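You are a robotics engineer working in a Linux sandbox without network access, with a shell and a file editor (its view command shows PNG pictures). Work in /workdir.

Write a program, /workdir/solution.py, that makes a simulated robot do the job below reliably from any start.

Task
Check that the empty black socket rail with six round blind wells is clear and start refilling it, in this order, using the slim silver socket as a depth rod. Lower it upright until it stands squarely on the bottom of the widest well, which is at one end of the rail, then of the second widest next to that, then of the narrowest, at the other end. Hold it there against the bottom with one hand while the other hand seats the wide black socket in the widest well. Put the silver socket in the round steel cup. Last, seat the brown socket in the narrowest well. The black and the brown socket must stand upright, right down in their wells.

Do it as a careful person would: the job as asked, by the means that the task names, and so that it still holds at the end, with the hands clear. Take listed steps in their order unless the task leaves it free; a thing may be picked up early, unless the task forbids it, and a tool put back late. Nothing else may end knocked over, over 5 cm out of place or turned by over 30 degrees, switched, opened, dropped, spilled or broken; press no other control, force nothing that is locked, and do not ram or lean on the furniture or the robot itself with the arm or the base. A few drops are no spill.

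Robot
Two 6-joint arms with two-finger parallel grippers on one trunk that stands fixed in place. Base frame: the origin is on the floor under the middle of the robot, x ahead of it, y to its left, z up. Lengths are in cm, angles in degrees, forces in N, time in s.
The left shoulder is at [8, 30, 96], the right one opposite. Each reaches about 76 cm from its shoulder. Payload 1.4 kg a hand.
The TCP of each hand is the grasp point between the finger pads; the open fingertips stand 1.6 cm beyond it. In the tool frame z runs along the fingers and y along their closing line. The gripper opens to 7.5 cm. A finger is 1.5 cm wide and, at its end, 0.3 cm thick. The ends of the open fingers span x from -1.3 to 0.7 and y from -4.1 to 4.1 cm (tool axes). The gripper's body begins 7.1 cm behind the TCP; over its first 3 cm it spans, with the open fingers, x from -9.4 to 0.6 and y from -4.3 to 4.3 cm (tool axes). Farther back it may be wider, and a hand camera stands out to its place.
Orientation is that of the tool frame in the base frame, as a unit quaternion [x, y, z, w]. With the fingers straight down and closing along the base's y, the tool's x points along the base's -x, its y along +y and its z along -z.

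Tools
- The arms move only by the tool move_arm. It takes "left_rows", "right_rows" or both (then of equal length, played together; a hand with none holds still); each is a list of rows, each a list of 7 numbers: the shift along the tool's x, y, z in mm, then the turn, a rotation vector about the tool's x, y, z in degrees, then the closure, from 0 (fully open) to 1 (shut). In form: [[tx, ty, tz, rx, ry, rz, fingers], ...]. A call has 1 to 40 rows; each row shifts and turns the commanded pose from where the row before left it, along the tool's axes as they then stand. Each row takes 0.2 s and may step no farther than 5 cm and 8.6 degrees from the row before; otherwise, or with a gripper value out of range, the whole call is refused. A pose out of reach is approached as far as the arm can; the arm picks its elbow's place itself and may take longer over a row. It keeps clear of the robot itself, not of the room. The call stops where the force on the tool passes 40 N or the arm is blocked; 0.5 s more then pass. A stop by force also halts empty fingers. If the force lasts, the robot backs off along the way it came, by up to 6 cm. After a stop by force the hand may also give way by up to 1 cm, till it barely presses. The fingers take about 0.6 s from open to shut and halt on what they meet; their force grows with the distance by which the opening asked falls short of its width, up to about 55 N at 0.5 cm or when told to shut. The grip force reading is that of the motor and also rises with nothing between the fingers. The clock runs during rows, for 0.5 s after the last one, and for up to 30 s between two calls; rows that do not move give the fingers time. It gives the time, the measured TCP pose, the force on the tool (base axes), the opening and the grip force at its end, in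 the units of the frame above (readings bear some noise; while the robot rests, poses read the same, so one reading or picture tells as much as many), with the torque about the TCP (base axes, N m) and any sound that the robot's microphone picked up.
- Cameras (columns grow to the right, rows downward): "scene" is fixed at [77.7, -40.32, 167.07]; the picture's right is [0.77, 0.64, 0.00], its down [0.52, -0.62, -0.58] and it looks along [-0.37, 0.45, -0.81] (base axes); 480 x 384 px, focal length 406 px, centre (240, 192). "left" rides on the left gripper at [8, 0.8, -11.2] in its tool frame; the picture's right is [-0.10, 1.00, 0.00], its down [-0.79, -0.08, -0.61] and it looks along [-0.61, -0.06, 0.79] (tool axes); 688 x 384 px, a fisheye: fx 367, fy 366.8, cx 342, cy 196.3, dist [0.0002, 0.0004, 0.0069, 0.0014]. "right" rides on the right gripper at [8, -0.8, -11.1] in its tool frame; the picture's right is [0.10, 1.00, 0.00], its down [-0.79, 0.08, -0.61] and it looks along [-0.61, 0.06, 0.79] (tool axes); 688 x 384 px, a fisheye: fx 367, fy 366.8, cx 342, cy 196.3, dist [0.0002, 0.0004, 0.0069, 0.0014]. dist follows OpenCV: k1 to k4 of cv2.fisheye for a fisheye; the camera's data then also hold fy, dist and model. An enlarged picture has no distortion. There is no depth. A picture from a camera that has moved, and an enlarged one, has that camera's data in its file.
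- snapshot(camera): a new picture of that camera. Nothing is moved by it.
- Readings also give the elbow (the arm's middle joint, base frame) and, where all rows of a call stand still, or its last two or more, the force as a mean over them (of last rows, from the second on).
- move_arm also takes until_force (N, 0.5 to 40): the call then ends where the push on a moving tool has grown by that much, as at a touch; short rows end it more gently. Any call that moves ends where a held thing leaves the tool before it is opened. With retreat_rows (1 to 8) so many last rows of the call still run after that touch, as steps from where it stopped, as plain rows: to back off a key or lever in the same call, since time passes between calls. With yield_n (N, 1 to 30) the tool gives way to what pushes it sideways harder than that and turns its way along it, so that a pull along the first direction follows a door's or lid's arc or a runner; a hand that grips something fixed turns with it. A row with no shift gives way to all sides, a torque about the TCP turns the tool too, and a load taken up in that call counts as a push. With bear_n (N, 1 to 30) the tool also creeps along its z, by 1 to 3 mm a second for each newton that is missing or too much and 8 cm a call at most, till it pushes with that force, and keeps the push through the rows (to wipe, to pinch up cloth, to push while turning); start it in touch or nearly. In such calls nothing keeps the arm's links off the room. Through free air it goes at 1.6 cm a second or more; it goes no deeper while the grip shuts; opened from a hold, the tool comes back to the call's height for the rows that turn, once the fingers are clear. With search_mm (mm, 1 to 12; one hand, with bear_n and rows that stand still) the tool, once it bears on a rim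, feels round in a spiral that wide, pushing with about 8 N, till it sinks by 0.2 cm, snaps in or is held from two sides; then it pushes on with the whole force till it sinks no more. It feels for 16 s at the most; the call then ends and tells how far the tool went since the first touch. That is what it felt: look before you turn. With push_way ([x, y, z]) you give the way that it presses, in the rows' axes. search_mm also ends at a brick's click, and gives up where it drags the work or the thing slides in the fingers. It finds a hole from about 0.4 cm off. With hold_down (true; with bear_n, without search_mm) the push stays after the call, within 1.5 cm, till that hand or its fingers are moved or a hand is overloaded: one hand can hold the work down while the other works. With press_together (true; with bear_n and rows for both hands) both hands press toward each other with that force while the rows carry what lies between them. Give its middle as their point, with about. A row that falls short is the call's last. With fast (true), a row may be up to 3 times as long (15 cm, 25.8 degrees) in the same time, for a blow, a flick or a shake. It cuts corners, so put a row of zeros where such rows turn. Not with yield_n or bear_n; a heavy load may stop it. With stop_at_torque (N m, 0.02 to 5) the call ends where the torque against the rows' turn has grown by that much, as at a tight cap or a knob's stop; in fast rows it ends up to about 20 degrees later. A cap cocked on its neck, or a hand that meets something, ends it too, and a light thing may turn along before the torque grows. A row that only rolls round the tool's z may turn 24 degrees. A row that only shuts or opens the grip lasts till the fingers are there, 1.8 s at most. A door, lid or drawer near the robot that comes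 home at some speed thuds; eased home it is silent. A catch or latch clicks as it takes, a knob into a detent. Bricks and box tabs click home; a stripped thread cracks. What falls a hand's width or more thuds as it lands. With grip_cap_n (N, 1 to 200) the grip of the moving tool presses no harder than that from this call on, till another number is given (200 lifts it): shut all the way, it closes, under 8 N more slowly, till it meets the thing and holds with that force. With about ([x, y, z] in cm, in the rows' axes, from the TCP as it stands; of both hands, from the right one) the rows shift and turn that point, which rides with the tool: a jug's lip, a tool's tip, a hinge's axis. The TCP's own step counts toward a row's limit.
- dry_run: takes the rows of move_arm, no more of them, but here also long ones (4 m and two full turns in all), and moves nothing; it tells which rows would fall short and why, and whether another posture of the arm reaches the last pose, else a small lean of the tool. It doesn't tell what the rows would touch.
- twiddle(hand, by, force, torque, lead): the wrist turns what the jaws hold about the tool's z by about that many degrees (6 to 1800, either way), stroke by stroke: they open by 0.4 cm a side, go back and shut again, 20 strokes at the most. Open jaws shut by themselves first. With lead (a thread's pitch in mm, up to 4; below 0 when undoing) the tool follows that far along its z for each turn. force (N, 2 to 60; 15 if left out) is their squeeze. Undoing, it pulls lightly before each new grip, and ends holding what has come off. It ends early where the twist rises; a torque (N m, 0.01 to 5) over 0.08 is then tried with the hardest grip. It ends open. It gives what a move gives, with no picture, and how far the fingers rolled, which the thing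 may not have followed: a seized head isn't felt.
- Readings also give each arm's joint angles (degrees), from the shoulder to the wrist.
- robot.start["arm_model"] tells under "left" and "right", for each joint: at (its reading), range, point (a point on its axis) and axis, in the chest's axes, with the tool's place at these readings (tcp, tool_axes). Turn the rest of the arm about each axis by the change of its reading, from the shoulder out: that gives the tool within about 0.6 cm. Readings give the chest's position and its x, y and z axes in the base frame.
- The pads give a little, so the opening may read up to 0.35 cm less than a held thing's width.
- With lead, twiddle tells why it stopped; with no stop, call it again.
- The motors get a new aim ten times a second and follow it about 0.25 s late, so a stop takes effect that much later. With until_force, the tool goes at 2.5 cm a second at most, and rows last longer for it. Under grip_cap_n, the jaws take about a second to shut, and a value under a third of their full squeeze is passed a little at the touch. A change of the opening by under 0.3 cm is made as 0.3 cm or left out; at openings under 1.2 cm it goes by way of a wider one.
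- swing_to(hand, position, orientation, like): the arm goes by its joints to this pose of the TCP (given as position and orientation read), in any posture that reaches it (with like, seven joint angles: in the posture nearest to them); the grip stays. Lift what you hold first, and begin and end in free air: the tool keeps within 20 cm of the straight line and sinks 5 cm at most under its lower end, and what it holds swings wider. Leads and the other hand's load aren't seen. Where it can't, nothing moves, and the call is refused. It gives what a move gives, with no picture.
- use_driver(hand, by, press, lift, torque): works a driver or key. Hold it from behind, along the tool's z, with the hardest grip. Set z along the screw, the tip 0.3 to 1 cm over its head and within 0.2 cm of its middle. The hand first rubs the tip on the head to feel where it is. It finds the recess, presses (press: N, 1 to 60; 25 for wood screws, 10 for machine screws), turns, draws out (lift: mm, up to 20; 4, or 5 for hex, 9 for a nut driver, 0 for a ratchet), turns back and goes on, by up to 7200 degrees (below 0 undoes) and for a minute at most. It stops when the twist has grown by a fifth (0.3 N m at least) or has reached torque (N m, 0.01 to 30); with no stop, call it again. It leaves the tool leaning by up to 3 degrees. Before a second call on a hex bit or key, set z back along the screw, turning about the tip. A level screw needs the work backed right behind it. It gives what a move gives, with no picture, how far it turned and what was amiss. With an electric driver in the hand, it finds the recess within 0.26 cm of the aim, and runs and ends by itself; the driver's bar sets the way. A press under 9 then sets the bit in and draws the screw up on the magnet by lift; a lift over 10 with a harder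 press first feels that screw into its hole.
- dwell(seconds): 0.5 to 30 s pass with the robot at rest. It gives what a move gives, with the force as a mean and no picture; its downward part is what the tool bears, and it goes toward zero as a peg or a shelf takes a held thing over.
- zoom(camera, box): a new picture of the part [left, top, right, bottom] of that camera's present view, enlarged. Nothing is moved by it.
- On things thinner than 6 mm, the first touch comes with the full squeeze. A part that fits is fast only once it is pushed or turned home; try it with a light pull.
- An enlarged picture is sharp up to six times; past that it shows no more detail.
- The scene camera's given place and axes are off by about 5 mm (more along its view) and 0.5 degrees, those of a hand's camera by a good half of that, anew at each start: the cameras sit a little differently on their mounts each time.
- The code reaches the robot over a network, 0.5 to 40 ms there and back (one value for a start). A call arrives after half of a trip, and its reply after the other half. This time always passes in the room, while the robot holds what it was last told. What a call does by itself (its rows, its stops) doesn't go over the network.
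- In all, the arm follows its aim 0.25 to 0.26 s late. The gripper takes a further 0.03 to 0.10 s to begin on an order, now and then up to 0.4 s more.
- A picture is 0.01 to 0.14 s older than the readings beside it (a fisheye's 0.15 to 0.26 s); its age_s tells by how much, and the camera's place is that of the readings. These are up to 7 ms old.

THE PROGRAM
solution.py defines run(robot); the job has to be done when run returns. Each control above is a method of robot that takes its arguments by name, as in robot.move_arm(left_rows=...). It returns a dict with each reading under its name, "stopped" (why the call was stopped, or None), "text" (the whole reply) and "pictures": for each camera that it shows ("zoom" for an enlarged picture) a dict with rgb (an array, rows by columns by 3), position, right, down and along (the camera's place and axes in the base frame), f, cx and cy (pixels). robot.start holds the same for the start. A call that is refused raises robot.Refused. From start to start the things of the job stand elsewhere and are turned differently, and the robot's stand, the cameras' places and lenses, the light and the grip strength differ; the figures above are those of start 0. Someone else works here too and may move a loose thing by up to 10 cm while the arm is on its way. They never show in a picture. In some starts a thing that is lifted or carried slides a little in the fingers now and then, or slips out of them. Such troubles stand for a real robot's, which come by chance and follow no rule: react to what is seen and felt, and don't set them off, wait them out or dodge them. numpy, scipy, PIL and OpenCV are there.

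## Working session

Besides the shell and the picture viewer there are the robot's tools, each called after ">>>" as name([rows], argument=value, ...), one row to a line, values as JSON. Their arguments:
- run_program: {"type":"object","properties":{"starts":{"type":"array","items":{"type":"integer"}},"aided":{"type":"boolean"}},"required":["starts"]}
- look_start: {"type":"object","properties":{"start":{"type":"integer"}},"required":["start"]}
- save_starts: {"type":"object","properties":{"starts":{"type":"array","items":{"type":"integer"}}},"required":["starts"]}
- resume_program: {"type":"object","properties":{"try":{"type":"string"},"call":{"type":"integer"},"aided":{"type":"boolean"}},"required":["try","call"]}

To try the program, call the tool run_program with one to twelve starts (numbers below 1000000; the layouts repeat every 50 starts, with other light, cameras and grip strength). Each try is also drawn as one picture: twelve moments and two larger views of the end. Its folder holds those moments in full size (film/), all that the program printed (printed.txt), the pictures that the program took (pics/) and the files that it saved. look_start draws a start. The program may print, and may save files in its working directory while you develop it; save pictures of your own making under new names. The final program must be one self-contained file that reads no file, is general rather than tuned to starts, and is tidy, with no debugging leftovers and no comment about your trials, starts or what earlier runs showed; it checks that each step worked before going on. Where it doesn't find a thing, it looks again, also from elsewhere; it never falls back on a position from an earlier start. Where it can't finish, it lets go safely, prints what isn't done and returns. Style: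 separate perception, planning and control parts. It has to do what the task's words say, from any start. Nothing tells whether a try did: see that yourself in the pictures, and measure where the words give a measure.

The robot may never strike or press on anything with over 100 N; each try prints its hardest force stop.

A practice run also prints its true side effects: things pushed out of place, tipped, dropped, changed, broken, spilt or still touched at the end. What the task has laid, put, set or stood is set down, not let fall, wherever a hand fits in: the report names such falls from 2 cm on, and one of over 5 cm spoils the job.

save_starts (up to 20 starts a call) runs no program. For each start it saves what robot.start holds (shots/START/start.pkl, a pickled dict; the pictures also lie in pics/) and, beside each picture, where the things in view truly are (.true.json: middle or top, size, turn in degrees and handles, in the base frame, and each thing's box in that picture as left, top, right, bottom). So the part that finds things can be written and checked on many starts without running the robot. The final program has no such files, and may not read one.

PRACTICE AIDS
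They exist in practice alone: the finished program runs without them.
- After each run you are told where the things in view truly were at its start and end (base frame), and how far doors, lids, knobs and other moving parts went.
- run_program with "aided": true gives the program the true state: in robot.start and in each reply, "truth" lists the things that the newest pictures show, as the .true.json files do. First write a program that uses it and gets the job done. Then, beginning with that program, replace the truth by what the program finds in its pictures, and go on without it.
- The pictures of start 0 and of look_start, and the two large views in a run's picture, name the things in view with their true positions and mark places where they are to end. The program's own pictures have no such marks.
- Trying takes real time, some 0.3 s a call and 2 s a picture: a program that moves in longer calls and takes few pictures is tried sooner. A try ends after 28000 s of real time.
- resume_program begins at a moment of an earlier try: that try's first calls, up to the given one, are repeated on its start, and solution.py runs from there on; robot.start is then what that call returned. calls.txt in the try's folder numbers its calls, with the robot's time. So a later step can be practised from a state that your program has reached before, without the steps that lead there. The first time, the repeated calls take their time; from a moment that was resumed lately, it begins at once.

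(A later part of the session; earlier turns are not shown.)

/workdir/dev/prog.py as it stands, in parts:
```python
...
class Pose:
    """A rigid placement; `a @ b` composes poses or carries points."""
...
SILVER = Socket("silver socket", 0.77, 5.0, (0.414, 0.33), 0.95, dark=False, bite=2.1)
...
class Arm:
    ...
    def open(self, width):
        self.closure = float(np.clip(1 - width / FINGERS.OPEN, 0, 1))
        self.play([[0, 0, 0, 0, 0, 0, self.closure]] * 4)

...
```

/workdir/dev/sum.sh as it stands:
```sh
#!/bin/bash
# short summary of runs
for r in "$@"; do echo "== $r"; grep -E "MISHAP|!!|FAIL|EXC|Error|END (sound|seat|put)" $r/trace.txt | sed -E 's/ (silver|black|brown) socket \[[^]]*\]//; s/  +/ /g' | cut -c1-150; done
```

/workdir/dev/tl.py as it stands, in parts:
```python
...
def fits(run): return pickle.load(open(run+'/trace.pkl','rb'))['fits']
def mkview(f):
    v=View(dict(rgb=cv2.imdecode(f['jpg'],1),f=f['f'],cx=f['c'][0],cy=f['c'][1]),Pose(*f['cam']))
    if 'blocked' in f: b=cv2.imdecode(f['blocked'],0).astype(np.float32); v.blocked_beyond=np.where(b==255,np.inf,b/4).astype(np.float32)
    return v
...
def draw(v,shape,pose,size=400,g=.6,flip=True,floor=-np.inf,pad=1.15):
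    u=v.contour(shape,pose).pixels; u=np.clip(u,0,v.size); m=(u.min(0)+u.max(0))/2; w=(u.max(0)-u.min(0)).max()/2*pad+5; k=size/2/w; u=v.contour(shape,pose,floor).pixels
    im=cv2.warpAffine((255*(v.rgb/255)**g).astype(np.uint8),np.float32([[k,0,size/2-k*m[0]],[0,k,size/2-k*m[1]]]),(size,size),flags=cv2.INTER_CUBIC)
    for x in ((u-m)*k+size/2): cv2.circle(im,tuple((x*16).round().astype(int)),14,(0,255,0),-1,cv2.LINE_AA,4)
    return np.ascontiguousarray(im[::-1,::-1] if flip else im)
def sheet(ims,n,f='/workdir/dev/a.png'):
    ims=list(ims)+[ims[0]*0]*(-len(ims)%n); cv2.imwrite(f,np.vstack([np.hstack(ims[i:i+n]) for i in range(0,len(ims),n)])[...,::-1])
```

>>> run_program(starts=[156,157,158,159,160,161,162,163,164,165,166,167], aided=true)

```text
start 156: the program ran to its end; ended at 357 s after 308 calls; force stops 0; side effects: none; picture: runs/028_start156/film.png
truly, at the start (base frame, cm): deep socket middle [38.1, -5.8, 88.5], turned 86.0 degrees; 21 mm well of the 14 to 21 mm rail top [57.0, 6.9, 86.4], turned -120.0 degrees; 19 mm well of the 14 to 21 mm rail top [55.2, 3.8, 86.4], turned -120.0 degrees; 14 mm well of the 14 to 21 mm rail top [48.8, -7.3, 86.4], turned -120.0 degrees; impact socket middle [38.8, 21.6, 87.5], turned 58.0 degrees; steel parts cup middle [58.5, -26.4, 88.5], turned 26.0 degrees; wrench socket middle [41.6, -16.0, 88.0], turned 5.0 degrees; angle iron middle [34.5, -36.3, 87.5], turned -90.0 degrees; box of staples middle [36.5, 36.0, 87.7], turned -80.0 degrees; wire wheel middle [48.0, 44.5, 98.5], turned to 0.0 degrees (shut 0.0, open 360.0); tape measure middle [48.9, -46.8, 89.5], turned -50.0 degrees; bench grinder cord middle [75.1, 36.2, 90.0]; socket rail middle [53.0, 0.0, 87.1], turned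 -120.0 degrees; ratchet strap middle [76.4, -36.9, 89.5], turned -60.0 degrees; grinding wheel middle [48.0, 67.5, 98.5], turned to 0.0 degrees (shut 0.0, open 360.0); grinding wheel eye shield middle [38.4, 67.5, 107.3], turned to -0.0 degrees (shut 0.0, open 70.0)
truly, at the end (base frame, cm): deep socket middle [58.2, -26.6, 88.8], turned 75.0 degrees; 21 mm well of the 14 to 21 mm rail top [57.1, 7.0, 86.4], turned -120.0 degrees; 19 mm well of the 14 to 21 mm rail top [55.3, 3.8, 86.4], turned -120.0 degrees; 14 mm well of the 14 to 21 mm rail top [48.9, -7.3, 86.4], turned -120.0 degrees; impact socket middle [57.0, 7.0, 87.9], turned 48.0 degrees; steel parts cup middle [58.5, -26.4, 88.5], turned 26.0 degrees; wrench socket middle [48.8, -7.3, 88.4], turned 12.0 degrees; wire wheel eye shield middle [38.4, 44.5, 107.3], turned to -0.0 degrees (shut 0.0, open 70.0); box of staples middle [36.5, 36.0, 87.7], turned -80.0 degrees; angle iron middle [34.5, -36.3, 87.5], turned -90.0 degrees; wire wheel middle [48.0, 44.5, 98.5], turned to 0.0 degrees (shut 0.0, open 360.0); tape measure middle [48.9, -46.8, 89.5], turned -50.0 degrees; grinding wheel eye shield middle [38.4, 67.5, 107.3], turned to -0.0 degrees (shut 0.0, open 70.0); socket rail middle [53.1, 0.0, 87.1], turned -120.0 degrees; grinding wheel middle [48.0, 67.5, 98.5], turned to 0.0 degrees (shut 0.0, open 360.0)
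truly, parts that move: wire wheel turns from 0 (shut) to 360 (open) degrees: 0 at the start, 0 to 0 on the way, 0 at the end; grinding wheel turns from 0 (shut) to 360 (open) degrees: 0 at the start, 0 to 0 on the way, 0 at the end; grinding wheel eye shield turns from 0 (shut) to 70 (open) degrees: -0 at the start, -0 to -0 on the way, -0 at the end; wire wheel eye shield turns from 0 (shut) to 70 (open) degrees: -0 at the start, -0 to -0 on the way, -0 at the end

start 157: the program ran to its end; ended at 442 s after 358 calls; force stops 0; side effects: none; picture: runs/028_start157/film.png
truly, at the start (base frame, cm): deep socket middle [49.0, 13.0, 88.5], turned 86.0 degrees; 21 mm well of the 14 to 21 mm rail top [67.0, 11.9, 86.4], turned -120.0 degrees; 19 mm well of the 14 to 21 mm rail top [65.2, 8.8, 86.4], turned -120.0 degrees; 14 mm well of the 14 to 21 mm rail top [58.8, -2.3, 86.4], turned -120.0 degrees; impact socket middle [47.9, 30.6, 87.5], turned 5.0 degrees; steel parts cup middle [79.9, -18.4, 88.5], turned -176.0 degrees; wrench socket middle [46.9, -8.8, 88.0], turned 97.0 degrees; angle iron middle [44.5, -31.3, 87.5], turned -90.0 degrees; box of staples middle [46.5, 41.0, 87.7], turned -80.0 degrees; tape measure middle [58.9, -41.8, 89.5], turned -50.0 degrees; wire wheel eye shield middle [48.4, 49.5, 107.3], turned to -0.0 degrees (shut 0.0, open 70.0); wire wheel middle [58.0, 49.5, 98.5], turned to 0.0 degrees (shut 0.0, open 360.0); grinder switch middle [51.1, 61.0, 89.6], turned to -0.0 degrees (shut 0.0, open 50.0); socket rail middle [63.0, 5.0, 87.1], turned -120.0 degrees
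truly, at the end (base frame, cm): deep socket middle [77.0, -18.7, 88.8], turned 38.0 degrees; 21 mm well of the 14 to 21 mm rail top [67.0, 11.9, 86.4], turned -120.0 degrees; 19 mm well of the 14 to 21 mm rail top [65.2, 8.7, 86.4], turned -120.0 degrees; 14 mm well of the 14 to 21 mm rail top [58.8, -2.4, 86.4], turned -120.0 degrees; impact socket middle [66.9, 12.0, 87.9], turned -14.0 degrees; steel parts cup middle [79.7, -18.4, 88.5], turned -176.0 degrees; wrench socket middle [58.5, -2.4, 88.4], turned 98.0 degrees; angle iron middle [44.5, -31.3, 87.5], turned -90.0 degrees; box of staples middle [46.5, 41.0, 87.7], turned -80.0 degrees; wire wheel eye shield middle [48.4, 49.5, 107.3], turned to -0.0 degrees (shut 0.0, open 70.0); wire wheel middle [58.0, 49.5, 98.5], turned to 0.0 degrees (shut 0.0, open 360.0); tape measure middle [58.9, -41.8, 89.5], turned -50.0 degrees; grinder switch middle [51.1, 61.0, 89.6], turned to -0.0 degrees (shut 0.0, open 50.0)
truly, parts that move: wire wheel eye shield turns from 0 (shut) to 70 (open) degrees: -0 at the start, -0 to -0 on the way, -0 at the end; wire wheel turns from 0 (shut) to 360 (open) degrees: 0 at the start, 0 to 0 on the way, 0 at the end; grinder switch turns from 0 (shut) to 50 (open) degrees: -0 at the start, -0 to -0 on the way, -0 at the end
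284 Mishap: the silver socket is not where it was.

start 158: the program ran to its end; ended at 478 s after 385 calls; force stops 0; side effects: none; picture: runs/028_start158/film.png
truly, at the start (base frame, cm): deep socket middle [46.2, -1.1, 88.5], turned 115.0 degrees; 21 mm well of the 14 to 21 mm rail top [67.0, 6.9, 86.4], turned -120.0 degrees; 19 mm well of the 14 to 21 mm rail top [65.2, 3.8, 86.4], turned -120.0 degrees; 14 mm well of the 14 to 21 mm rail top [58.8, -7.3, 86.4], turned -120.0 degrees; impact socket middle [55.4, 15.8, 87.5], turned 115.0 degrees; steel parts cup middle [78.0, -21.4, 88.5], turned 70.0 degrees; wrench socket middle [51.9, -27.3, 88.0], turned -74.0 degrees; angle iron middle [44.5, -36.3, 87.5], turned -90.0 degrees; box of staples middle [47.1, 36.1, 87.7], turned -79.0 degrees; wire wheel eye shield middle [48.4, 44.5, 107.3], turned to -0.0 degrees (shut 0.0, open 70.0); wire wheel middle [58.0, 44.5, 98.5], turned to 0.0 degrees (shut 0.0, open 360.0); tape measure middle [58.9, -46.8, 89.5], turned -50.0 degrees; grinder switch middle [51.1, 56.0, 89.6], turned to -0.0 degrees (shut 0.0, open 50.0); socket rail middle [63.0, 0.0, 87.1], turned -120.0 degrees
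truly, at the end (base frame, cm): deep socket middle [75.9, -21.7, 88.8], turned 82.0 degrees; 21 mm well of the 14 to 21 mm rail top [67.1, 7.0, 86.4], turned -120.0 degrees; 19 mm well of the 14 to 21 mm rail top [65.3, 3.8, 86.4], turned -120.0 degrees; 14 mm well of the 14 to 21 mm rail top [58.9, -7.3, 86.4], turned -120.0 degrees; impact socket middle [67.1, 6.8, 87.9], turned 97.0 degrees; steel parts cup middle [78.0, -21.4, 88.5], turned 70.0 degrees; wrench socket middle [58.9, -7.2, 88.4], turned -53.0 degrees; angle iron middle [44.5, -36.3, 87.5], turned -90.0 degrees; wire wheel eye shield middle [48.4, 44.5, 107.3], turned to -0.0 degrees (shut 0.0, open 70.0); box of staples middle [47.1, 36.1, 87.7], turned -79.0 degrees; wire wheel middle [58.0, 44.5, 98.5], turned to 0.0 degrees (shut 0.0, open 360.0); tape measure middle [58.9, -46.8, 89.5], turned -50.0 degrees; grinder switch middle [51.1, 56.0, 89.6], turned to -0.0 degrees (shut 0.0, open 50.0)
truly, parts that move: wire wheel eye shield turns from 0 (shut) to 70 (open) degrees: -0 at the start, -0 to -0 on the way, -0 at the end; wire wheel turns from 0 (shut) to 360 (open) degrees: 0 at the start, 0 to 0 on the way, 0 at the end; grinder switch turns from 0 (shut) to 50 (open) degrees: -0 at the start, -0 to -0 on the way, -0 at the end
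62 Mishap: the silver socket does not stand squarely on the bottom of the well.
320 Mishap: the silver socket is not where it was.

start 159: the program ran to its end; ended at 396 s after 335 calls; force stops 0; side effects: none; picture: runs/028_start159/film.png
truly, at the start (base frame, cm): deep socket middle [39.6, -8.8, 88.5], turned 4.0 degrees; 21 mm well of the 14 to 21 mm rail top [57.0, 6.9, 86.4], turned -120.0 degrees; 19 mm well of the 14 to 21 mm rail top [55.2, 3.8, 86.4], turned -120.0 degrees; 14 mm well of the 14 to 21 mm rail top [48.8, -7.3, 86.4], turned -120.0 degrees; impact socket middle [42.3, 4.8, 87.5], turned 59.0 degrees; steel parts cup middle [46.8, -25.2, 88.5], turned 78.0 degrees; wrench socket middle [57.2, -15.6, 88.0], turned -119.0 degrees; angle iron middle [34.5, -36.3, 87.5], turned -90.0 degrees; box of staples middle [36.5, 36.0, 87.7], turned -80.0 degrees; tape measure middle [48.9, -46.8, 89.5], turned -50.0 degrees; bench grinder cord middle [75.1, 36.2, 90.0]; socket rail middle [53.0, 0.0, 87.1], turned -120.0 degrees; bench grinder plug middle [86.7, 27.0, 110.0], turned -90.0 degrees
truly, at the end (base frame, cm): deep socket middle [46.9, -25.3, 88.8], turned -20.0 degrees; 21 mm well of the 14 to 21 mm rail top [57.0, 7.0, 86.4], turned -119.0 degrees; 19 mm well of the 14 to 21 mm rail top [55.2, 3.8, 86.4], turned -119.0 degrees; 14 mm well of the 14 to 21 mm rail top [48.9, -7.4, 86.4], turned -119.0 degrees; impact socket middle [57.1, 7.0, 87.9], turned 70.0 degrees; steel parts cup middle [46.8, -25.2, 88.5], turned 78.0 degrees; wrench socket middle [48.8, -7.4, 88.4], turned -106.0 degrees; box of staples middle [36.5, 36.0, 87.7], turned -80.0 degrees; angle iron middle [34.5, -36.3, 87.5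], turned -90.0 degrees; wire wheel middle [48.0, 44.5, 98.5], turned to 0.0 degrees (shut 0.0, open 360.0); tape measure middle [48.9, -46.8, 89.5], turned -50.0 degrees; socket rail middle [53.0, 0.0, 87.1], turned -119.0 degrees
truly, parts that move: wire wheel turns from 0 (shut) to 360 (open) degrees: 0 at the start, 0 to 0 on the way, 0 at the end
266 Mishap: the brown socket is not where it was.

start 160: the program ran to its end; ended at 402 s after 341 calls; force stops 0; side effects: none; picture: runs/028_start160/film.png
truly, at the start (base frame, cm): deep socket middle [48.7, 7.5, 88.5], turned -48.0 degrees; 21 mm well of the 14 to 21 mm rail top [67.0, 11.9, 86.4], turned -120.0 degrees; 19 mm well of the 14 to 21 mm rail top [65.2, 8.8, 86.4], turned -120.0 degrees; 14 mm well of the 14 to 21 mm rail top [58.8, -2.3, 86.4], turned -120.0 degrees; impact socket middle [44.8, 13.7, 87.5], turned -144.0 degrees; steel parts cup middle [64.9, -16.6, 88.5], turned -121.0 degrees; wrench socket middle [44.9, 0.8, 88.0], turned 14.0 degrees; angle iron middle [44.5, -31.3, 87.5], turned -90.0 degrees; box of staples middle [46.5, 41.0, 87.7], turned -80.0 degrees; tape measure middle [58.9, -41.8, 89.5], turned -50.0 degrees; wire wheel eye shield middle [48.4, 49.5, 107.3], turned to -0.0 degrees (shut 0.0, open 70.0); wire wheel middle [58.0, 49.5, 98.5], turned to 0.0 degrees (shut 0.0, open 360.0); grinder switch middle [51.1, 61.0, 89.6], turned to -0.0 degrees (shut 0.0, open 50.0); socket rail middle [63.0, 5.0, 87.1], turned -120.0 degrees
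truly, at the end (base frame, cm): deep socket middle [64.9, -16.5, 88.8], turned -73.0 degrees; 21 mm well of the 14 to 21 mm rail top [66.9, 11.8, 86.4], turned -120.0 degrees; 19 mm well of the 14 to 21 mm rail top [65.1, 8.7, 86.4], turned -120.0 degrees; 14 mm well of the 14 to 21 mm rail top [58.7, -2.4, 86.4], turned -120.0 degrees; impact socket middle [66.8, 11.9, 87.9], turned -178.0 degrees; steel parts cup middle [64.9, -16.6, 88.5], turned -121.0 degrees; wrench socket middle [58.5, -2.5, 88.4], turned 2.0 degrees; angle iron middle [44.5, -31.3, 87.5], turned -90.0 degrees; box of staples middle [46.5, 41.0, 87.7], turned -80.0 degrees; wire wheel eye shield middle [48.4, 49.5, 107.3], turned to -0.0 degrees (shut 0.0, open 70.0); tape measure middle [58.9, -41.8, 89.5], turned -50.0 degrees; wire wheel middle [58.0, 49.5, 98.5], turned to 0.0 degrees (shut 0.0, open 360.0); grinder switch middle [51.1, 61.0, 89.6], turned to -0.0 degrees (shut 0.0, open 50.0)
truly, parts that move: wire wheel eye shield turns from 0 (shut) to 70 (open) degrees: -0 at the start, -0 to -0 on the way, -0 at the end; wire wheel turns from 0 (shut) to 360 (open) degrees: 0 at the start, 0 to 0 on the way, 0 at the end; grinder switch turns from 0 (shut) to 50 (open) degrees: -0 at the start, -0 to -0 on the way, -0 at the end

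start 161: the program ran to its end; ended at 401 s after 332 calls; force stops 0; side effects: none; picture: runs/028_start161/film.png
truly, at the start (base frame, cm): deep socket middle [51.5, -1.9, 88.5], turned -4.0 degrees; 21 mm well of the 14 to 21 mm rail top [67.0, 6.9, 86.4], turned -120.0 degrees; 19 mm well of the 14 to 21 mm rail top [65.2, 3.8, 86.4], turned -120.0 degrees; 14 mm well of the 14 to 21 mm rail top [58.8, -7.3, 86.4], turned -120.0 degrees; impact socket middle [47.9, 15.8, 87.5], turned -179.0 degrees; steel parts cup middle [71.1, -19.0, 88.5], turned 162.0 degrees; wrench socket middle [50.0, -22.1, 88.0], turned 70.0 degrees; angle iron middle [44.5, -36.3, 87.5], turned -90.0 degrees; box of staples middle [46.5, 36.0, 87.7], turned -80.0 degrees; wire wheel eye shield middle [48.4, 44.5, 107.3], turned to -0.0 degrees (shut 0.0, open 70.0); wire wheel middle [58.0, 44.5, 98.5], turned to 0.0 degrees (shut 0.0, open 360.0); tape measure middle [58.9, -46.8, 89.5], turned -50.0 degrees; grinder switch middle [51.1, 56.0, 89.6], turned to -0.0 degrees (shut 0.0, open 50.0); socket rail middle [63.0, 0.0, 87.1], turned -120.0 degrees; grinding wheel eye shield middle [48.4, 67.5, 107.3], turned to -0.0 degrees (shut 0.0, open 70.0); grinding wheel middle [58.0, 67.5, 98.5], turned to 0.0 degrees (shut 0.0, open 360.0)
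truly, at the end (base frame, cm): deep socket middle [70.8, -19.2, 88.8], turned -27.0 degrees; 21 mm well of the 14 to 21 mm rail top [67.2, 6.5, 86.4], turned -121.0 degrees; 19 mm well of the 14 to 21 mm rail top [65.3, 3.4, 86.4], turned -121.0 degrees; 14 mm well of the 14 to 21 mm rail top [58.7, -7.6, 86.4], turned -121.0 degrees; impact socket middle [67.3, 6.6, 87.9], turned 178.0 degrees; steel parts cup middle [71.1, -19.0, 88.5], turned 162.0 degrees; wrench socket middle [58.6, -7.7, 88.4], turned 84.0 degrees; angle iron middle [44.5, -36.3, 87.5], turned -90.0 degrees; box of staples middle [46.5, 36.0, 87.7], turned -80.0 degrees; wire wheel eye shield middle [48.4, 44.5, 107.3], turned to -0.0 degrees (shut 0.0, open 70.0); wire wheel middle [58.0, 44.5, 98.5], turned to 0.0 degrees (shut 0.0, open 360.0); tape measure middle [58.9, -46.8, 89.5], turned -50.0 degrees; grinder switch middle [51.1, 56.0, 89.6], turned to -0.0 degrees (shut 0.0, open 50.0); grinding wheel eye shield middle [48.4, 67.5, 107.3], turned to -0.0 degrees (shut 0.0, open 70.0)
truly, parts that move: wire wheel eye shield turns from 0 (shut) to 70 (open) degrees: -0 at the start, -0 to -0 on the way, -0 at the end; wire wheel turns from 0 (shut) to 360 (open) degrees: 0 at the start, 0 to 0 on the way, 0 at the end; grinder switch turns from 0 (shut) to 50 (open) degrees: -0 at the start, -0 to -0 on the way, -0 at the end; grinding wheel eye shield turns from 0 (shut) to 70 (open) degrees: -0 at the start, -0 to -0 on the way, -0 at the end; grinding wheel turns from 0 (shut) to 360 (open) degrees: 0 at the start, 0 to 0 on the way, 0 at the end

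start 162: the program ran to its end; ended at 379 s after 318 calls; force stops 0; side effects: none; picture: runs/028_start162/film.png
truly, at the start (base frame, cm): deep socket middle [40.6, 5.9, 88.5], turned 15.0 degrees; 21 mm well of the 14 to 21 mm rail top [62.0, 16.9, 86.4], turned -120.0 degrees; 19 mm well of the 14 to 21 mm rail top [60.2, 13.8, 86.4], turned -120.0 degrees; 14 mm well of the 14 to 21 mm rail top [53.8, 2.7, 86.4], turned -120.0 degrees; impact socket middle [40.2, 17.6, 87.5], turned -78.0 degrees; steel parts cup middle [63.3, -23.0, 88.5], turned 92.0 degrees; wrench socket middle [51.2, -18.0, 88.0], turned 108.0 degrees; angle iron middle [39.5, -26.3, 87.5], turned -90.0 degrees; box of staples middle [41.5, 46.0, 87.7], turned -80.0 degrees; tape measure middle [53.9, -36.8, 89.5], turned -50.0 degrees; socket rail middle [58.0, 10.0, 87.1], turned -120.0 degrees; wire wheel middle [53.0, 54.5, 98.5], turned to 0.0 degrees (shut 0.0, open 360.0); wire wheel eye shield middle [43.4, 54.5, 107.3], turned to -0.0 degrees (shut 0.0, open 70.0); bench grinder cord middle [80.1, 46.2, 90.0]
truly, at the end (base frame, cm): deep socket middle [63.8, -22.9, 88.8], turned -25.0 degrees; 21 mm well of the 14 to 21 mm rail top [62.0, 16.9, 86.4], turned -120.0 degrees; 19 mm well of the 14 to 21 mm rail top [60.2, 13.8, 86.4], turned -120.0 degrees; 14 mm well of the 14 to 21 mm rail top [53.8, 2.6, 86.4], turned -120.0 degrees; impact socket middle [61.9, 17.1, 87.9], turned -73.0 degrees; steel parts cup middle [63.3, -23.0, 88.5], turned 92.0 degrees; wrench socket middle [53.9, 2.5, 88.4], turned 129.0 degrees; angle iron middle [39.5, -26.3, 87.5], turned -90.0 degrees; box of staples middle [41.5, 46.0, 87.7], turned -80.0 degrees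; wire wheel eye shield middle [43.4, 54.5, 107.3], turned to -0.0 degrees (shut 0.0, open 70.0); tape measure middle [53.9, -36.8, 89.5], turned -50.0 degrees; wire wheel middle [53.0, 54.5, 98.5], turned to 0.0 degrees (shut 0.0, open 360.0); socket rail middle [58.0, 10.0, 87.1], turned -120.0 degrees; grinder switch middle [46.1, 66.0, 89.6], turned to -0.0 degrees (shut 0.0, open 50.0)
truly, parts that move: wire wheel turns from 0 (shut) to 360 (open) degrees: 0 at the start, 0 to 0 on the way, 0 at the end; wire wheel eye shield turns from 0 (shut) to 70 (open) degrees: -0 at the start, -0 to -0 on the way, -0 at the end; grinder switch turns from 0 (shut) to 50 (open) degrees: -0 at the start, -0 to -0 on the way, -0 at the end

start 163: the program ran to its end; ended at 414 s after 338 calls; force stops 0; side effects: none; picture: runs/028_start163/film.png
truly, at the start (base frame, cm): deep socket middle [37.8, -9.9, 88.5], turned 110.0 degrees; 21 mm well of the 14 to 21 mm rail top [62.0, 1.9, 86.4], turned -120.0 degrees; 19 mm well of the 14 to 21 mm rail top [60.2, -1.2, 86.4], turned -120.0 degrees; 14 mm well of the 14 to 21 mm rail top [53.8, -12.3, 86.4], turned -120.0 degrees; impact socket middle [38.1, 14.8, 87.5], turned 126.0 degrees; steel parts cup middle [67.5, -22.0, 88.5], turned -7.0 degrees; wrench socket middle [41.4, -15.0, 88.0], turned -77.0 degrees; box of staples middle [41.5, 31.0, 87.7], turned -80.0 degrees; angle iron middle [39.5, -41.3, 87.5], turned -90.0 degrees; wire wheel eye shield middle [43.4, 39.5, 107.3], turned to -0.0 degrees (shut 0.0, open 70.0); grinder switch middle [46.1, 51.0, 89.6], turned to -0.0 degrees (shut 0.0, open 50.0); wire wheel middle [53.0, 39.5, 98.5], turned to 0.0 degrees (shut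 0.0, open 360.0); tape measure middle [53.9, -51.8, 89.5], turned -50.0 degrees; socket rail middle [58.0, -5.0, 87.1], turned -120.0 degrees; grinding wheel middle [53.0, 62.5, 98.5], turned to 0.0 degrees (shut 0.0, open 360.0)
truly, at the end (base frame, cm): deep socket middle [67.4, -22.1, 88.8], turned 88.0 degrees; 21 mm well of the 14 to 21 mm rail top [62.2, 1.7, 86.4], turned -121.0 degrees; 19 mm well of the 14 to 21 mm rail top [60.3, -1.4, 86.4], turned -121.0 degrees; 14 mm well of the 14 to 21 mm rail top [53.7, -12.4, 86.4], turned -121.0 degrees; impact socket middle [62.3, 1.6, 87.9], turned 121.0 degrees; steel parts cup middle [67.5, -22.0, 88.5], turned -7.0 degrees; wrench socket middle [53.6, -12.5, 88.4], turned -81.0 degrees; wire wheel eye shield middle [43.4, 39.5, 107.3], turned to -0.0 degrees (shut 0.0, open 70.0); box of staples middle [41.5, 31.0, 87.7], turned -80.0 degrees; angle iron middle [39.5, -41.3, 87.5], turned -90.0 degrees; wire wheel middle [53.0, 39.5, 98.5], turned to 0.0 degrees (shut 0.0, open 360.0); grinder switch middle [46.1, 51.0, 89.6], turned to -0.0 degrees (shut 0.0, open 50.0); tape measure middle [53.9, -51.8, 89.5], turned -50.0 degrees; grinding wheel middle [53.0, 62.5, 98.5], turned to 0.0 degrees (shut 0.0, open 360.0); socket rail middle [58.1, -5.2, 87.1], turned -121.0 degrees
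truly, parts that move: wire wheel eye shield turns from 0 (shut) to 70 (open) degrees: -0 at the start, -0 to -0 on the way, -0 at the end; grinder switch turns from 0 (shut) to 50 (open) degrees: -0 at the start, -0 to -0 on the way, -0 at the end; wire wheel turns from 0 (shut) to 360 (open) degrees: 0 at the start, 0 to 0 on the way, 0 at the end; grinding wheel turns from 0 (shut) to 360 (open) degrees: 0 at the start, 0 to 0 on the way, 0 at the end
190 Mishap: the black socket is not where it was.

start 164: the program ran to its end; ended at 388 s after 334 calls; force stops 0; side effects: none; picture: runs/028_start164/film.png
truly, at the start (base frame, cm): deep socket middle [50.3, -1.1, 88.5], turned -146.0 degrees; 21 mm well of the 14 to 21 mm rail top [67.0, 6.9, 86.4], turned -120.0 degrees; 19 mm well of the 14 to 21 mm rail top [65.2, 3.8, 86.4], turned -120.0 degrees; 14 mm well of the 14 to 21 mm rail top [58.8, -7.3, 86.4], turned -120.0 degrees; impact socket middle [64.1, 15.4, 87.5], turned 28.0 degrees; steel parts cup middle [58.2, -32.4, 88.5], turned -40.0 degrees; wrench socket middle [63.4, -18.7, 88.0], turned -61.0 degrees; angle iron middle [44.5, -36.3, 87.5], turned -90.0 degrees; box of staples middle [46.5, 36.0, 87.7], turned -80.0 degrees; wire wheel eye shield middle [48.4, 44.5, 107.3], turned to -0.0 degrees (shut 0.0, open 70.0); tape measure middle [58.9, -46.8, 89.5], turned -50.0 degrees; wire wheel middle [58.0, 44.5, 98.5], turned to 0.0 degrees (shut 0.0, open 360.0); grinder switch middle [51.1, 56.0, 89.6], turned to -0.0 degrees (shut 0.0, open 50.0); socket rail middle [63.0, 0.0, 87.1], turned -120.0 degrees; grinding wheel eye shield middle [48.4, 67.5, 107.3], turned to -0.0 degrees (shut 0.0, open 70.0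); grinding wheel middle [58.0, 67.5, 98.5], turned to 0.0 degrees (shut 0.0, open 360.0)
truly, at the end (base frame, cm): deep socket middle [58.4, -32.6, 88.8], turned -177.0 degrees; 21 mm well of the 14 to 21 mm rail top [67.2, 7.0, 86.4], turned -120.0 degrees; 19 mm well of the 14 to 21 mm rail top [65.4, 3.8, 86.4], turned -120.0 degrees; 14 mm well of the 14 to 21 mm rail top [58.9, -7.2, 86.4], turned -120.0 degrees; impact socket middle [67.3, 6.8, 87.9], turned 20.0 degrees; steel parts cup middle [58.2, -32.4, 88.5], turned -40.0 degrees; wrench socket middle [58.9, -7.2, 88.4], turned -50.0 degrees; angle iron middle [44.5, -36.3, 87.5], turned -90.0 degrees; box of staples middle [46.5, 36.0, 87.7], turned -80.0 degrees; wire wheel eye shield middle [48.4, 44.5, 107.3], turned to -0.0 degrees (shut 0.0, open 70.0); wire wheel middle [58.0, 44.5, 98.5], turned to 0.0 degrees (shut 0.0, open 360.0); grinder switch middle [51.1, 56.0, 89.6], turned to -0.0 degrees (shut 0.0, open 50.0); tape measure middle [58.9, -46.8, 89.5], turned -50.0 degrees; grinding wheel eye shield middle [48.4, 67.5, 107.3], turned to -0.0 degrees (shut 0.0, open 70.0)
truly, parts that move: wire wheel eye shield turns from 0 (shut) to 70 (open) degrees: -0 at the start, -0 to -0 on the way, -0 at the end; wire wheel turns from 0 (shut) to 360 (open) degrees: 0 at the start, 0 to 0 on the way, 0 at the end; grinder switch turns from 0 (shut) to 50 (open) degrees: -0 at the start, -0 to -0 on the way, -0 at the end; grinding wheel eye shield turns from 0 (shut) to 70 (open) degrees: -0 at the start, -0 to -0 on the way, -0 at the end; grinding wheel turns from 0 (shut) to 360 (open) degrees: 0 at the start, 0 to 0 on the way, 0 at the end

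start 165: the program ran to its end; ended at 375 s after 327 calls; force stops 0; side effects: none; picture: runs/028_start165/film.png
truly, at the start (base frame, cm): deep socket middle [53.0, 12.4, 88.5], turned 47.0 degrees; 21 mm well of the 14 to 21 mm rail top [62.0, 6.9, 86.4], turned -120.0 degrees; 19 mm well of the 14 to 21 mm rail top [60.2, 3.8, 86.4], turned -120.0 degrees; 14 mm well of the 14 to 21 mm rail top [53.8, -7.3, 86.4], turned -120.0 degrees; impact socket middle [43.5, 16.2, 87.5], turned -10.0 degrees; steel parts cup middle [66.5, -20.5, 88.5], turned -148.0 degrees; wrench socket middle [42.8, -12.2, 88.0], turned -168.0 degrees; angle iron middle [39.5, -36.3, 87.5], turned -90.0 degrees; box of staples middle [41.5, 36.0, 87.7], turned -80.0 degrees; wire wheel eye shield middle [43.4, 44.5, 107.3], turned to -0.0 degrees (shut 0.0, open 70.0); wire wheel middle [53.0, 44.5, 98.5], turned to 0.0 degrees (shut 0.0, open 360.0); tape measure middle [53.9, -46.8, 89.5], turned -50.0 degrees; grinder switch middle [46.1, 56.0, 89.6], turned to -0.0 degrees (shut 0.0, open 50.0); socket rail middle [58.0, 0.0, 87.1], turned -120.0 degrees; grinding wheel middle [53.0, 67.5, 98.5], turned to 0.0 degrees (shut 0.0, open 360.0)
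truly, at the end (base frame, cm): deep socket middle [66.3, -20.7, 88.8], turned 11.0 degrees; 21 mm well of the 14 to 21 mm rail top [62.1, 6.8, 86.4], turned -120.0 degrees; 19 mm well of the 14 to 21 mm rail top [60.2, 3.7, 86.4], turned -120.0 degrees; 14 mm well of the 14 to 21 mm rail top [53.8, -7.4, 86.4], turned -120.0 degrees; impact socket middle [62.0, 6.8, 87.9], turned -14.0 degrees; steel parts cup middle [66.5, -20.5, 88.5], turned -148.0 degrees; wrench socket middle [53.7, -7.4, 88.4], turned -169.0 degrees; box of staples middle [41.5, 36.0, 87.7], turned -80.0 degrees; angle iron middle [39.5, -36.3, 87.5], turned -90.0 degrees; wire wheel eye shield middle [43.4, 44.5, 107.3], turned to -0.0 degrees (shut 0.0, open 70.0); wire wheel middle [53.0, 44.5, 98.5], turned to 0.0 degrees (shut 0.0, open 360.0); tape measure middle [53.9, -46.8, 89.5], turned -50.0 degrees; grinder switch middle [46.1, 56.0, 89.6], turned to -0.0 degrees (shut 0.0, open 50.0); socket rail middle [58.0, -0.1, 87.1], turned -120.0 degrees; grinding wheel middle [53.0, 67.5, 98.5], turned to 0.0 degrees (shut 0.0, open 360.0)
truly, parts that move: wire wheel eye shield turns from 0 (shut) to 70 (open) degrees: -0 at the start, -0 to -0 on the way, -0 at the end; wire wheel turns from 0 (shut) to 360 (open) degrees: 0 at the start, 0 to 0 on the way, 0 at the end; grinder switch turns from 0 (shut) to 50 (open) degrees: -0 at the start, -0 to -0 on the way, -0 at the end; grinding wheel turns from 0 (shut) to 360 (open) degrees: 0 at the start, 0 to 0 on the way, 0 at the end

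start 166: the program ran to its end; ended at 427 s after 372 calls; force stops 0; side effects: none; picture: runs/028_start166/film.png
truly, at the start (base frame, cm): deep socket middle [43.7, 6.9, 88.5], turned 130.0 degrees; 21 mm well of the 14 to 21 mm rail top [62.0, 16.9, 86.4], turned -120.0 degrees; 19 mm well of the 14 to 21 mm rail top [60.2, 13.8, 86.4], turned -120.0 degrees; 14 mm well of the 14 to 21 mm rail top [53.8, 2.7, 86.4], turned -120.0 degrees; impact socket middle [39.9, 20.9, 87.5], turned -161.0 degrees; steel parts cup middle [63.6, -18.2, 88.5], turned 49.0 degrees; wrench socket middle [61.4, -6.6, 88.0], turned 57.0 degrees; angle iron middle [39.5, -26.3, 87.5], turned -90.0 degrees; box of staples middle [41.5, 46.0, 87.7], turned -80.0 degrees; tape measure middle [53.9, -36.8, 89.5], turned -50.0 degrees; socket rail middle [58.0, 10.0, 87.1], turned -120.0 degrees; wire wheel middle [53.0, 54.5, 98.5], turned to 0.0 degrees (shut 0.0, open 360.0); wire wheel eye shield middle [43.4, 54.5, 107.3], turned to -0.0 degrees (shut 0.0, open 70.0); grinder switch middle [46.1, 66.0, 89.6], turned to -0.0 degrees (shut 0.0, open 50.0); bench grinder cord middle [80.1, 46.2, 90.0]
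truly, at the end (base frame, cm): deep socket middle [63.6, -18.3, 88.8], turned 87.0 degrees; 21 mm well of the 14 to 21 mm rail top [62.0, 17.0, 86.4], turned -120.0 degrees; 19 mm well of the 14 to 21 mm rail top [60.2, 13.8, 86.4], turned -120.0 degrees; 14 mm well of the 14 to 21 mm rail top [53.8, 2.7, 86.4], turned -120.0 degrees; impact socket middle [61.8, 17.0, 87.9], turned -158.0 degrees; steel parts cup middle [63.6, -18.2, 88.5], turned 49.0 degrees; wrench socket middle [53.9, 2.7, 88.4], turned 68.0 degrees; angle iron middle [39.5, -26.3, 87.5], turned -90.0 degrees; box of staples middle [41.5, 46.0, 87.7], turned -80.0 degrees; wire wheel eye shield middle [43.4, 54.5, 107.3], turned to -0.0 degrees (shut 0.0, open 70.0); tape measure middle [53.9, -36.8, 89.5], turned -50.0 degrees; wire wheel middle [53.0, 54.5, 98.5], turned to 0.0 degrees (shut 0.0, open 360.0); socket rail middle [58.0, 10.0, 87.1], turned -120.0 degrees; grinder switch middle [46.1, 66.0, 89.6], turned to -0.0 degrees (shut 0.0, open 50.0)
truly, parts that move: wire wheel turns from 0 (shut) to 360 (open) degrees: 0 at the start, 0 to 0 on the way, 0 at the end; wire wheel eye shield turns from 0 (shut) to 70 (open) degrees: -0 at the start, -0 to -0 on the way, -0 at the end; grinder switch turns from 0 (shut) to 50 (open) degrees: -0 at the start, -0 to -0 on the way, -0 at the end
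95 Mishap: the silver socket does not stand squarely on the bottom of the well.

start 167: the program ran to its end; ended at 398 s after 344 calls; force stops 0; side effects: none; picture: runs/028_start167/film.png
truly, at the start (base frame, cm): deep socket middle [47.0, -13.1, 88.5], turned -118.0 degrees; 21 mm well of the 14 to 21 mm rail top [67.0, 1.9, 86.4], turned -120.0 degrees; 19 mm well of the 14 to 21 mm rail top [65.2, -1.2, 86.4], turned -120.0 degrees; 14 mm well of the 14 to 21 mm rail top [58.8, -12.3, 86.4], turned -120.0 degrees; impact socket middle [58.6, 8.3, 87.5], turned -163.0 degrees; steel parts cup middle [67.2, -22.7, 88.5], turned 0.0 degrees; wrench socket middle [50.2, -28.6, 88.0], turned 53.0 degrees; angle iron middle [44.5, -41.3, 87.5], turned -90.0 degrees; box of staples middle [46.5, 31.0, 87.7], turned -80.0 degrees; tape measure middle [58.9, -51.8, 89.5], turned -50.0 degrees; grinder switch middle [51.1, 51.0, 89.6], turned to -0.0 degrees (shut 0.0, open 50.0); wire wheel middle [58.0, 39.5, 98.5], turned to 0.0 degrees (shut 0.0, open 360.0); socket rail middle [63.0, -5.0, 87.1], turned -120.0 degrees; grinding wheel middle [58.0, 62.5, 98.5], turned to 0.0 degrees (shut 0.0, open 360.0)
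truly, at the end (base frame, cm): deep socket middle [67.3, -22.7, 88.8], turned -136.0 degrees; 21 mm well of the 14 to 21 mm rail top [67.1, 1.8, 86.4], turned -120.0 degrees; 19 mm well of the 14 to 21 mm rail top [65.2, -1.4, 86.4], turned -120.0 degrees; 14 mm well of the 14 to 21 mm rail top [58.7, -12.4, 86.4], turned -120.0 degrees; impact socket middle [67.2, 1.8, 87.9], turned -166.0 degrees; steel parts cup middle [67.2, -22.7, 88.5], turned 0.0 degrees; wrench socket middle [58.6, -12.5, 88.4], turned 70.0 degrees; wire wheel eye shield middle [48.4, 39.5, 107.3], turned to -0.0 degrees (shut 0.0, open 70.0); box of staples middle [46.5, 31.0, 87.7], turned -80.0 degrees; angle iron middle [44.5, -41.3, 87.5], turned -90.0 degrees; wire wheel middle [58.0, 39.5, 98.5], turned to 0.0 degrees (shut 0.0, open 360.0); grinder switch middle [51.1, 51.0, 89.6], turned to -0.0 degrees (shut 0.0, open 50.0); tape measure middle [58.9, -51.8, 89.5], turned -50.0 degrees; grinding wheel middle [58.0, 62.5, 98.5], turned to 0.0 degrees (shut 0.0, open 360.0); socket rail middle [63.0, -5.1, 87.1], turned -120.0 degrees
truly, parts that move: grinder switch turns from 0 (shut) to 50 (open) degrees: -0 at the start, -0 to -0 on the way, -0 at the end; wire wheel turns from 0 (shut) to 360 (open) degrees: 0 at the start, 0 to 0 on the way, 0 at the end; grinding wheel turns from 0 (shut) to 360 (open) degrees: 0 at the start, 0 to 0 on the way, 0 at the end; wire wheel eye shield turns from 0 (shut) to 70 (open) degrees: -0 at the start, -0 to -0 on the way, -0 at the end
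```

```bash
cd /workdir && for r in runs/028_*; do echo $r $(grep -B1 "END put_in_cup" $r/trace.txt | head -1 | cut -c1-130); done; echo; grep -B14 "does not stand squarely" runs/028_start158/trace.txt | cut -c1-210; echo;  grep -B12 "does not stand squarely" runs/028_start166/trace.txt | cut -c1-210; bash dev/sum.sh runs/028_start158 runs/028_start166
```

```text
runs/028_start156 253 sight r silver sc 0.82 sh 0.78 ppc 76 tipz 96.52 d [-0.03 -0.01 -0.3 ] [ 0.1 -0.3 -0. ] err [ 0.04 0.42 -0.65] [1.3 2. 5.
runs/028_start157 284 sight r silver sc 0.30 sh 0.58 ppc 127 tipz 96.56 d [0. 0. 0.] [0. 0. 0.] err [-0.23 -0.89 0.72] [-1.1 -1.7 -0.1] FAIL
runs/028_start158 320 sight r silver sc 0.23 sh 0.84 ppc 126 tipz 96.05 d [0. 0. 0.] [0. 0. 0.] err [-1.07 0.43 1.27] [-0.8 -3.2 -0.1] FAIL
runs/028_start159 259 sight r silver sc 0.85 sh 0.69 ppc 77 tipz 96.15 d [ 0.01 -0. -0.36] [ 0.1 -0.1 0. ] err [ 0.12 -0.98 -0.99] [-1. 3.6
runs/028_start160 277 sight r silver sc 0.79 sh 0.52 ppc 98 tipz 96.06 d [-0.03 0.05 -0.29] [ 0.3 -0.5 0. ] err [-0.48 -0.28 -0.35] [ 0.8 -0.2
runs/028_start161 277 sight r silver sc 0.63 sh 0.41 ppc 116 tipz 96.58 d [ 0.08 0.13 -0.3 ] [ 0.1 -0. 0. ] err [-0.38 1.15 -0.36] [0.5 0.2 3.
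runs/028_start162 261 sight r silver sc 0.82 sh 0.78 ppc 95 tipz 95.66 d [ 0.12 0.04 -0.48] [ 0.5 -0.2 0. ] err [-0.2 1.3 0.31] [ 1.1 -2.8
runs/028_start163 282 sight r silver sc 0.86 sh 0.52 ppc 114 tipz 96.23 d [ 0.04 -0.04 -0.32] [ 0.5 -0.6 0. ] err [-0.53 0.74 -0.36] [-0.7 0.3
runs/028_start164 278 sight r silver sc 0.83 sh 0.63 ppc 86 tipz 96.03 d [-0.03 -0.02 -0.38] [ 0. -1. 0.] err [-0.42 -0.33 -0.72] [1.2 1.6 2.4]
runs/028_start165 264 sight r silver sc 0.80 sh 0.68 ppc 106 tipz 96.46 d [ 0.08 -0.03 -0.34] [ 0.4 -0.4 0. ] err [ 0.2 0.17 -1.41] [-0.3 3.3
runs/028_start166 300 sight r silver sc 0.75 sh 0.58 ppc 101 tipz 95.79 d [-0.01 0.01 -0.4 ] [ 0.4 -0.6 0. ] err [ 0.2 -0.62 -1.07] [-1.1 2.1
runs/028_start167 289 sight r silver sc 0.88 sh 0.31 ppc 113 tipz 96.02 d [ 0.07 0.06 -0.33] [ 0.3 -0.2 0. ] err [-0.82 -0.71 -0.24] [-0.8 -0.1

   35 grip  l silver sc 0.89/0.89 mer 0.67/0.67 sh 0.76 w 1.37 foot [2.72 0.01 3.6 ] d [-0.02 -0.08  0.  ] 0.1 lean 0.2 true 0 est-true [0.21 0.24 0.12]
 36 END pick left t=47.5 silver socket [46.1 -1.2 90.8] 0 rel [-9.49 14.04  2.3 ] silver [-9.49 14.04  2.3 ] 0 
   36 ramp [3.   4.43]
   40 grip  l silver sc 0.88/0.88 mer 0.67/0.67 sh 0.76 w 1.39 foot [2.72 0.01 3.6 ] d [-0.  0. -0.] 0.1 lean 1.6 true 2 est-true [0.07 1.09 0.22]
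   41 sight l socket sc 0.86 sh 0.71 ppc  33 tipz 90.25 d [-0.36 -0.99 -0.16] [0.1 0.5 0.5] err [-0.04  1.07 -2.59] [-1.2  7.2  0.6] 
   45 grip  l silver sc 0.89/0.90 mer 0.68/0.68 sh 0.76 w 1.39 foot [2.72 0.01 3.6 ] d [-0.  0.  0.] 0.0 lean 2.2 true 2 est-true [0.09 0.01 0.18]
   46 sight l socket sc 0.84 sh 0.60 ppc  46 tipz 89.94 d [-0.03 -0.   -0.14] [-0.   0.2  0.1] err [-0.08  1.07 -2.73] [-1.2  7.4  0.5] 
   48 grip  l silver sc 0.79/0.83 mer 0.60/0.63 sh 0.76 w 1.39 foot [2.71 0.01 3.61] d [-0.01 -0.    0.01] 0.2 lean 2.2 true 2 est-true [-0.05 -0.04  0.02]
   49 sight l socket sc 0.80 sh 0.57 ppc  46 tipz 88.72 d [ 0.04  0.   -0.  ] [0.  0.2 0. ] err [-0.03  1.08 -2.73] [-1.2  7.6  0.4] 
   53 sink l 4 calls load [0. 0. 0.] miss [ 0.1  -0.06 -0.86] 0.2
   59 sink l 6 calls load [-0.12  0.05 -0.88] miss [ 0.19 -0.03 -0.27] 0.2
   61 grip  l silver sc 0.86/0.87 mer 0.32/0.32 sh 0.37 w 1.39 foot [2.72 0.01 3.6 ] d [ 0.01  0.   -0.01] 0.2 lean 1.6 true 1 est-true [-0.08 -0.03 -0.14]
   62 sight l socket sc 0.70 sh 0.57 ppc  44 tipz 86.79 d [0.05 0.   0.13] [0.1 0.2 0.2] err [ 0.07  1.07 -2.61] [-1.4  7.8  0.4] 
 62 END sound left t=75.9 silver socket [66.8  7.  89.3] 1 rel [7.96 0.21 0.8 ] silver [7.96 0.21 0.8 ] 1 EXC
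MISHAP 62 Mishap: the silver socket does not stand squarely on the bottom of the well.

   72 settle l 4 calls True [-0.01 -0.01  0.04] 0.1
   74 grip  l silver sc 0.88/0.88 mer 0.70/0.71 sh 0.80 w 1.4 foot [2.04 0.01 4.1 ] d [-0.02  0.01  0.01] 0.2 lean 2.0 true 2 est-true [ 0.01 -0.13  0.07]
   75 sight l socket sc 0.94 sh 0.81 ppc  28 tipz 89.65 d [ 0.11  0.14 -0.02] [-0.1 -0.1  0. ] err [-0.03  0.05 -0.92] [-0.5  3.8 -4.8] 
   77 grip  l silver sc 0.89/0.89 mer 0.71/0.71 sh 0.79 w 1.38 foot [2.04 0.   4.11] d [-0.   -0.    0.01] 0.0 lean 1.6 true 1 est-true [ 0.08 -0.01  0.04]
   78 sight l socket sc 0.90 sh 0.73 ppc  36 tipz 90.12 d [-0.05 -0.03 -0.02] [-0.  -0.   0.1] err [-0.07  0.01 -0.94] [-0.6  3.8 -4.9] 
   81 grip  l silver sc 0.89/0.89 mer 0.70/0.70 sh 0.79 w 1.38 foot [2.04 0.01 4.11] d [-0.  0. -0.] 0.0 lean 1.1 true 1 est-true [ 0.04 -0.04 -0.03]
   82 sight l socket sc 0.93 sh 0.72 ppc  35 tipz 89.59 d [-0.    0.01  0.02] [ 0.  -0.  -0.1] err [-0.06  0.02 -0.92] [-0.6  3.8 -4.8] 
   88 sink l 6 calls load [0. 0. 0.] miss [-0.01  0.   -0.79] 0.2
   92 sink l 4 calls load [-0.29  0.12 -0.97] miss [ 0.05  0.   -0.35] 0.2
   94 grip  l silver sc 0.91/0.93 mer 0.45/0.47 sh 0.50 w 1.38 foot [2.06 0.   4.09] d [ 0.02 -0.   -0.02] 0.3 lean 1.3 true 1 est-true [ 0.01  0.02 -0.06]
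   95 sight l socket sc 0.91 sh 0.76 ppc  32 tipz 86.76 d [-0.02 -0.04  0.02] [ 0.1  0.1 -0.1] err [-0.08 -0.03 -0.9 ] [-0.6  4.  -4.7] 
 95 END sound left t=107.7 silver socket [60.  13.8 89.3] 1 rel [4.29 0.17 0.8 ] silver [4.29 0.17 0.8 ] 1 EXC
MISHAP 95 Mishap: the silver socket does not stand squarely on the bottom of the well.
== runs/028_start158
 62 END sound left t=75.9 1 rel [7.96 0.21 0.8 ] silver [7.96 0.21 0.8 ] 1 EXC
MISHAP 62 Mishap: the silver socket does not stand squarely on the bottom of the well.
109 END sound left t=128.4 1 rel [ 8.21 -0.22 0.4 ] silver [ 8.21 -0.22 0.4 ] 1 
141 END sound left t=161.4 1 rel [ 4.28 -0.42 0.4 ] silver [ 4.28 -0.42 0.4 ] 1 
231 END sound right t=289.6 1 rel [-8.29 -0.05 0.4 ] silver [-8.29 -0.05 0.4 ] 1 
290 END seat left t=352.2 0 rel [ 7.89 -0.06 0.4 ] silver [-8.34 0.04 0.4 ] 0 
 320 sight r silver sc 0.23 sh 0.84 ppc 126 tipz 96.05 d [0. 0. 0.] [0. 0. 0.] err [-1.07 0.43 1.27] [-0.8 -3.2 -0.1] FAIL
320 END put_in_cup right t=391.9 0 rel [-12.34 -22.02 0.3 ] silver [-12.34 -22.02 0.3 ] 0 EXC
MISHAP 320 Mishap: the silver socket is not where it was.
382 END seat right t=470.2 0 rel [-8.34 0.04 0.4 ] silver [-12.39 -21.94 0.3 ] 0 
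== runs/028_start166
 68 END sound left t=79.3 1 rel [8.19 0.22 0.4 ] silver [8.19 0.22 0.4 ] 1 
 95 END sound left t=107.7 1 rel [4.29 0.17 0.8 ] silver [4.29 0.17 0.8 ] 1 EXC
MISHAP 95 Mishap: the silver socket does not stand squarely on the bottom of the well.
133 END sound left t=150.5 0 rel [ 4.3 -0.06 0.4 ] silver [ 4.3 -0.06 0.4 ] 0 
215 END sound right t=249.8 0 rel [-8.06 -0.04 0.4 ] silver [-8.06 -0.04 0.4 ] 0 
262 END seat left t=299.9 0 rel [8.01 0.12 0.4 ] silver [-8.01 -0.12 0.4 ] 0 
301 END put_in_cup right t=349.1 0 rel [-21.8 -19.05 0.3 ] silver [-21.8 -19.05 0.3 ] 0 
370 END seat right t=419.6 0 rel [-8.37 -0.1 0.4 ] silver [-21.71 -19. 0.3 ] 0 
```

```bash
cd /workdir && python3 - <<'E'
import sys; sys.path.insert(0,'dev')
from tl import *
ims=[]
for s in (156,157,158,161,163,166):
    run=f'runs/028_start{s}'
    n=[int(l.split()[0]) for l in open(run+'/trace.txt') if 'END put_in_cup' in l][0]
    f=[f for f in fits(run) if f['kind']=='sight' and f['shape']=='silver socket' and f['n']<=n][-1]
    v=mkview(f); ims.append(draw(v,SILVER,Pose(*f['pose']),pad=2.0))
sheet(ims,3)
E
```

```text
(no output)
```

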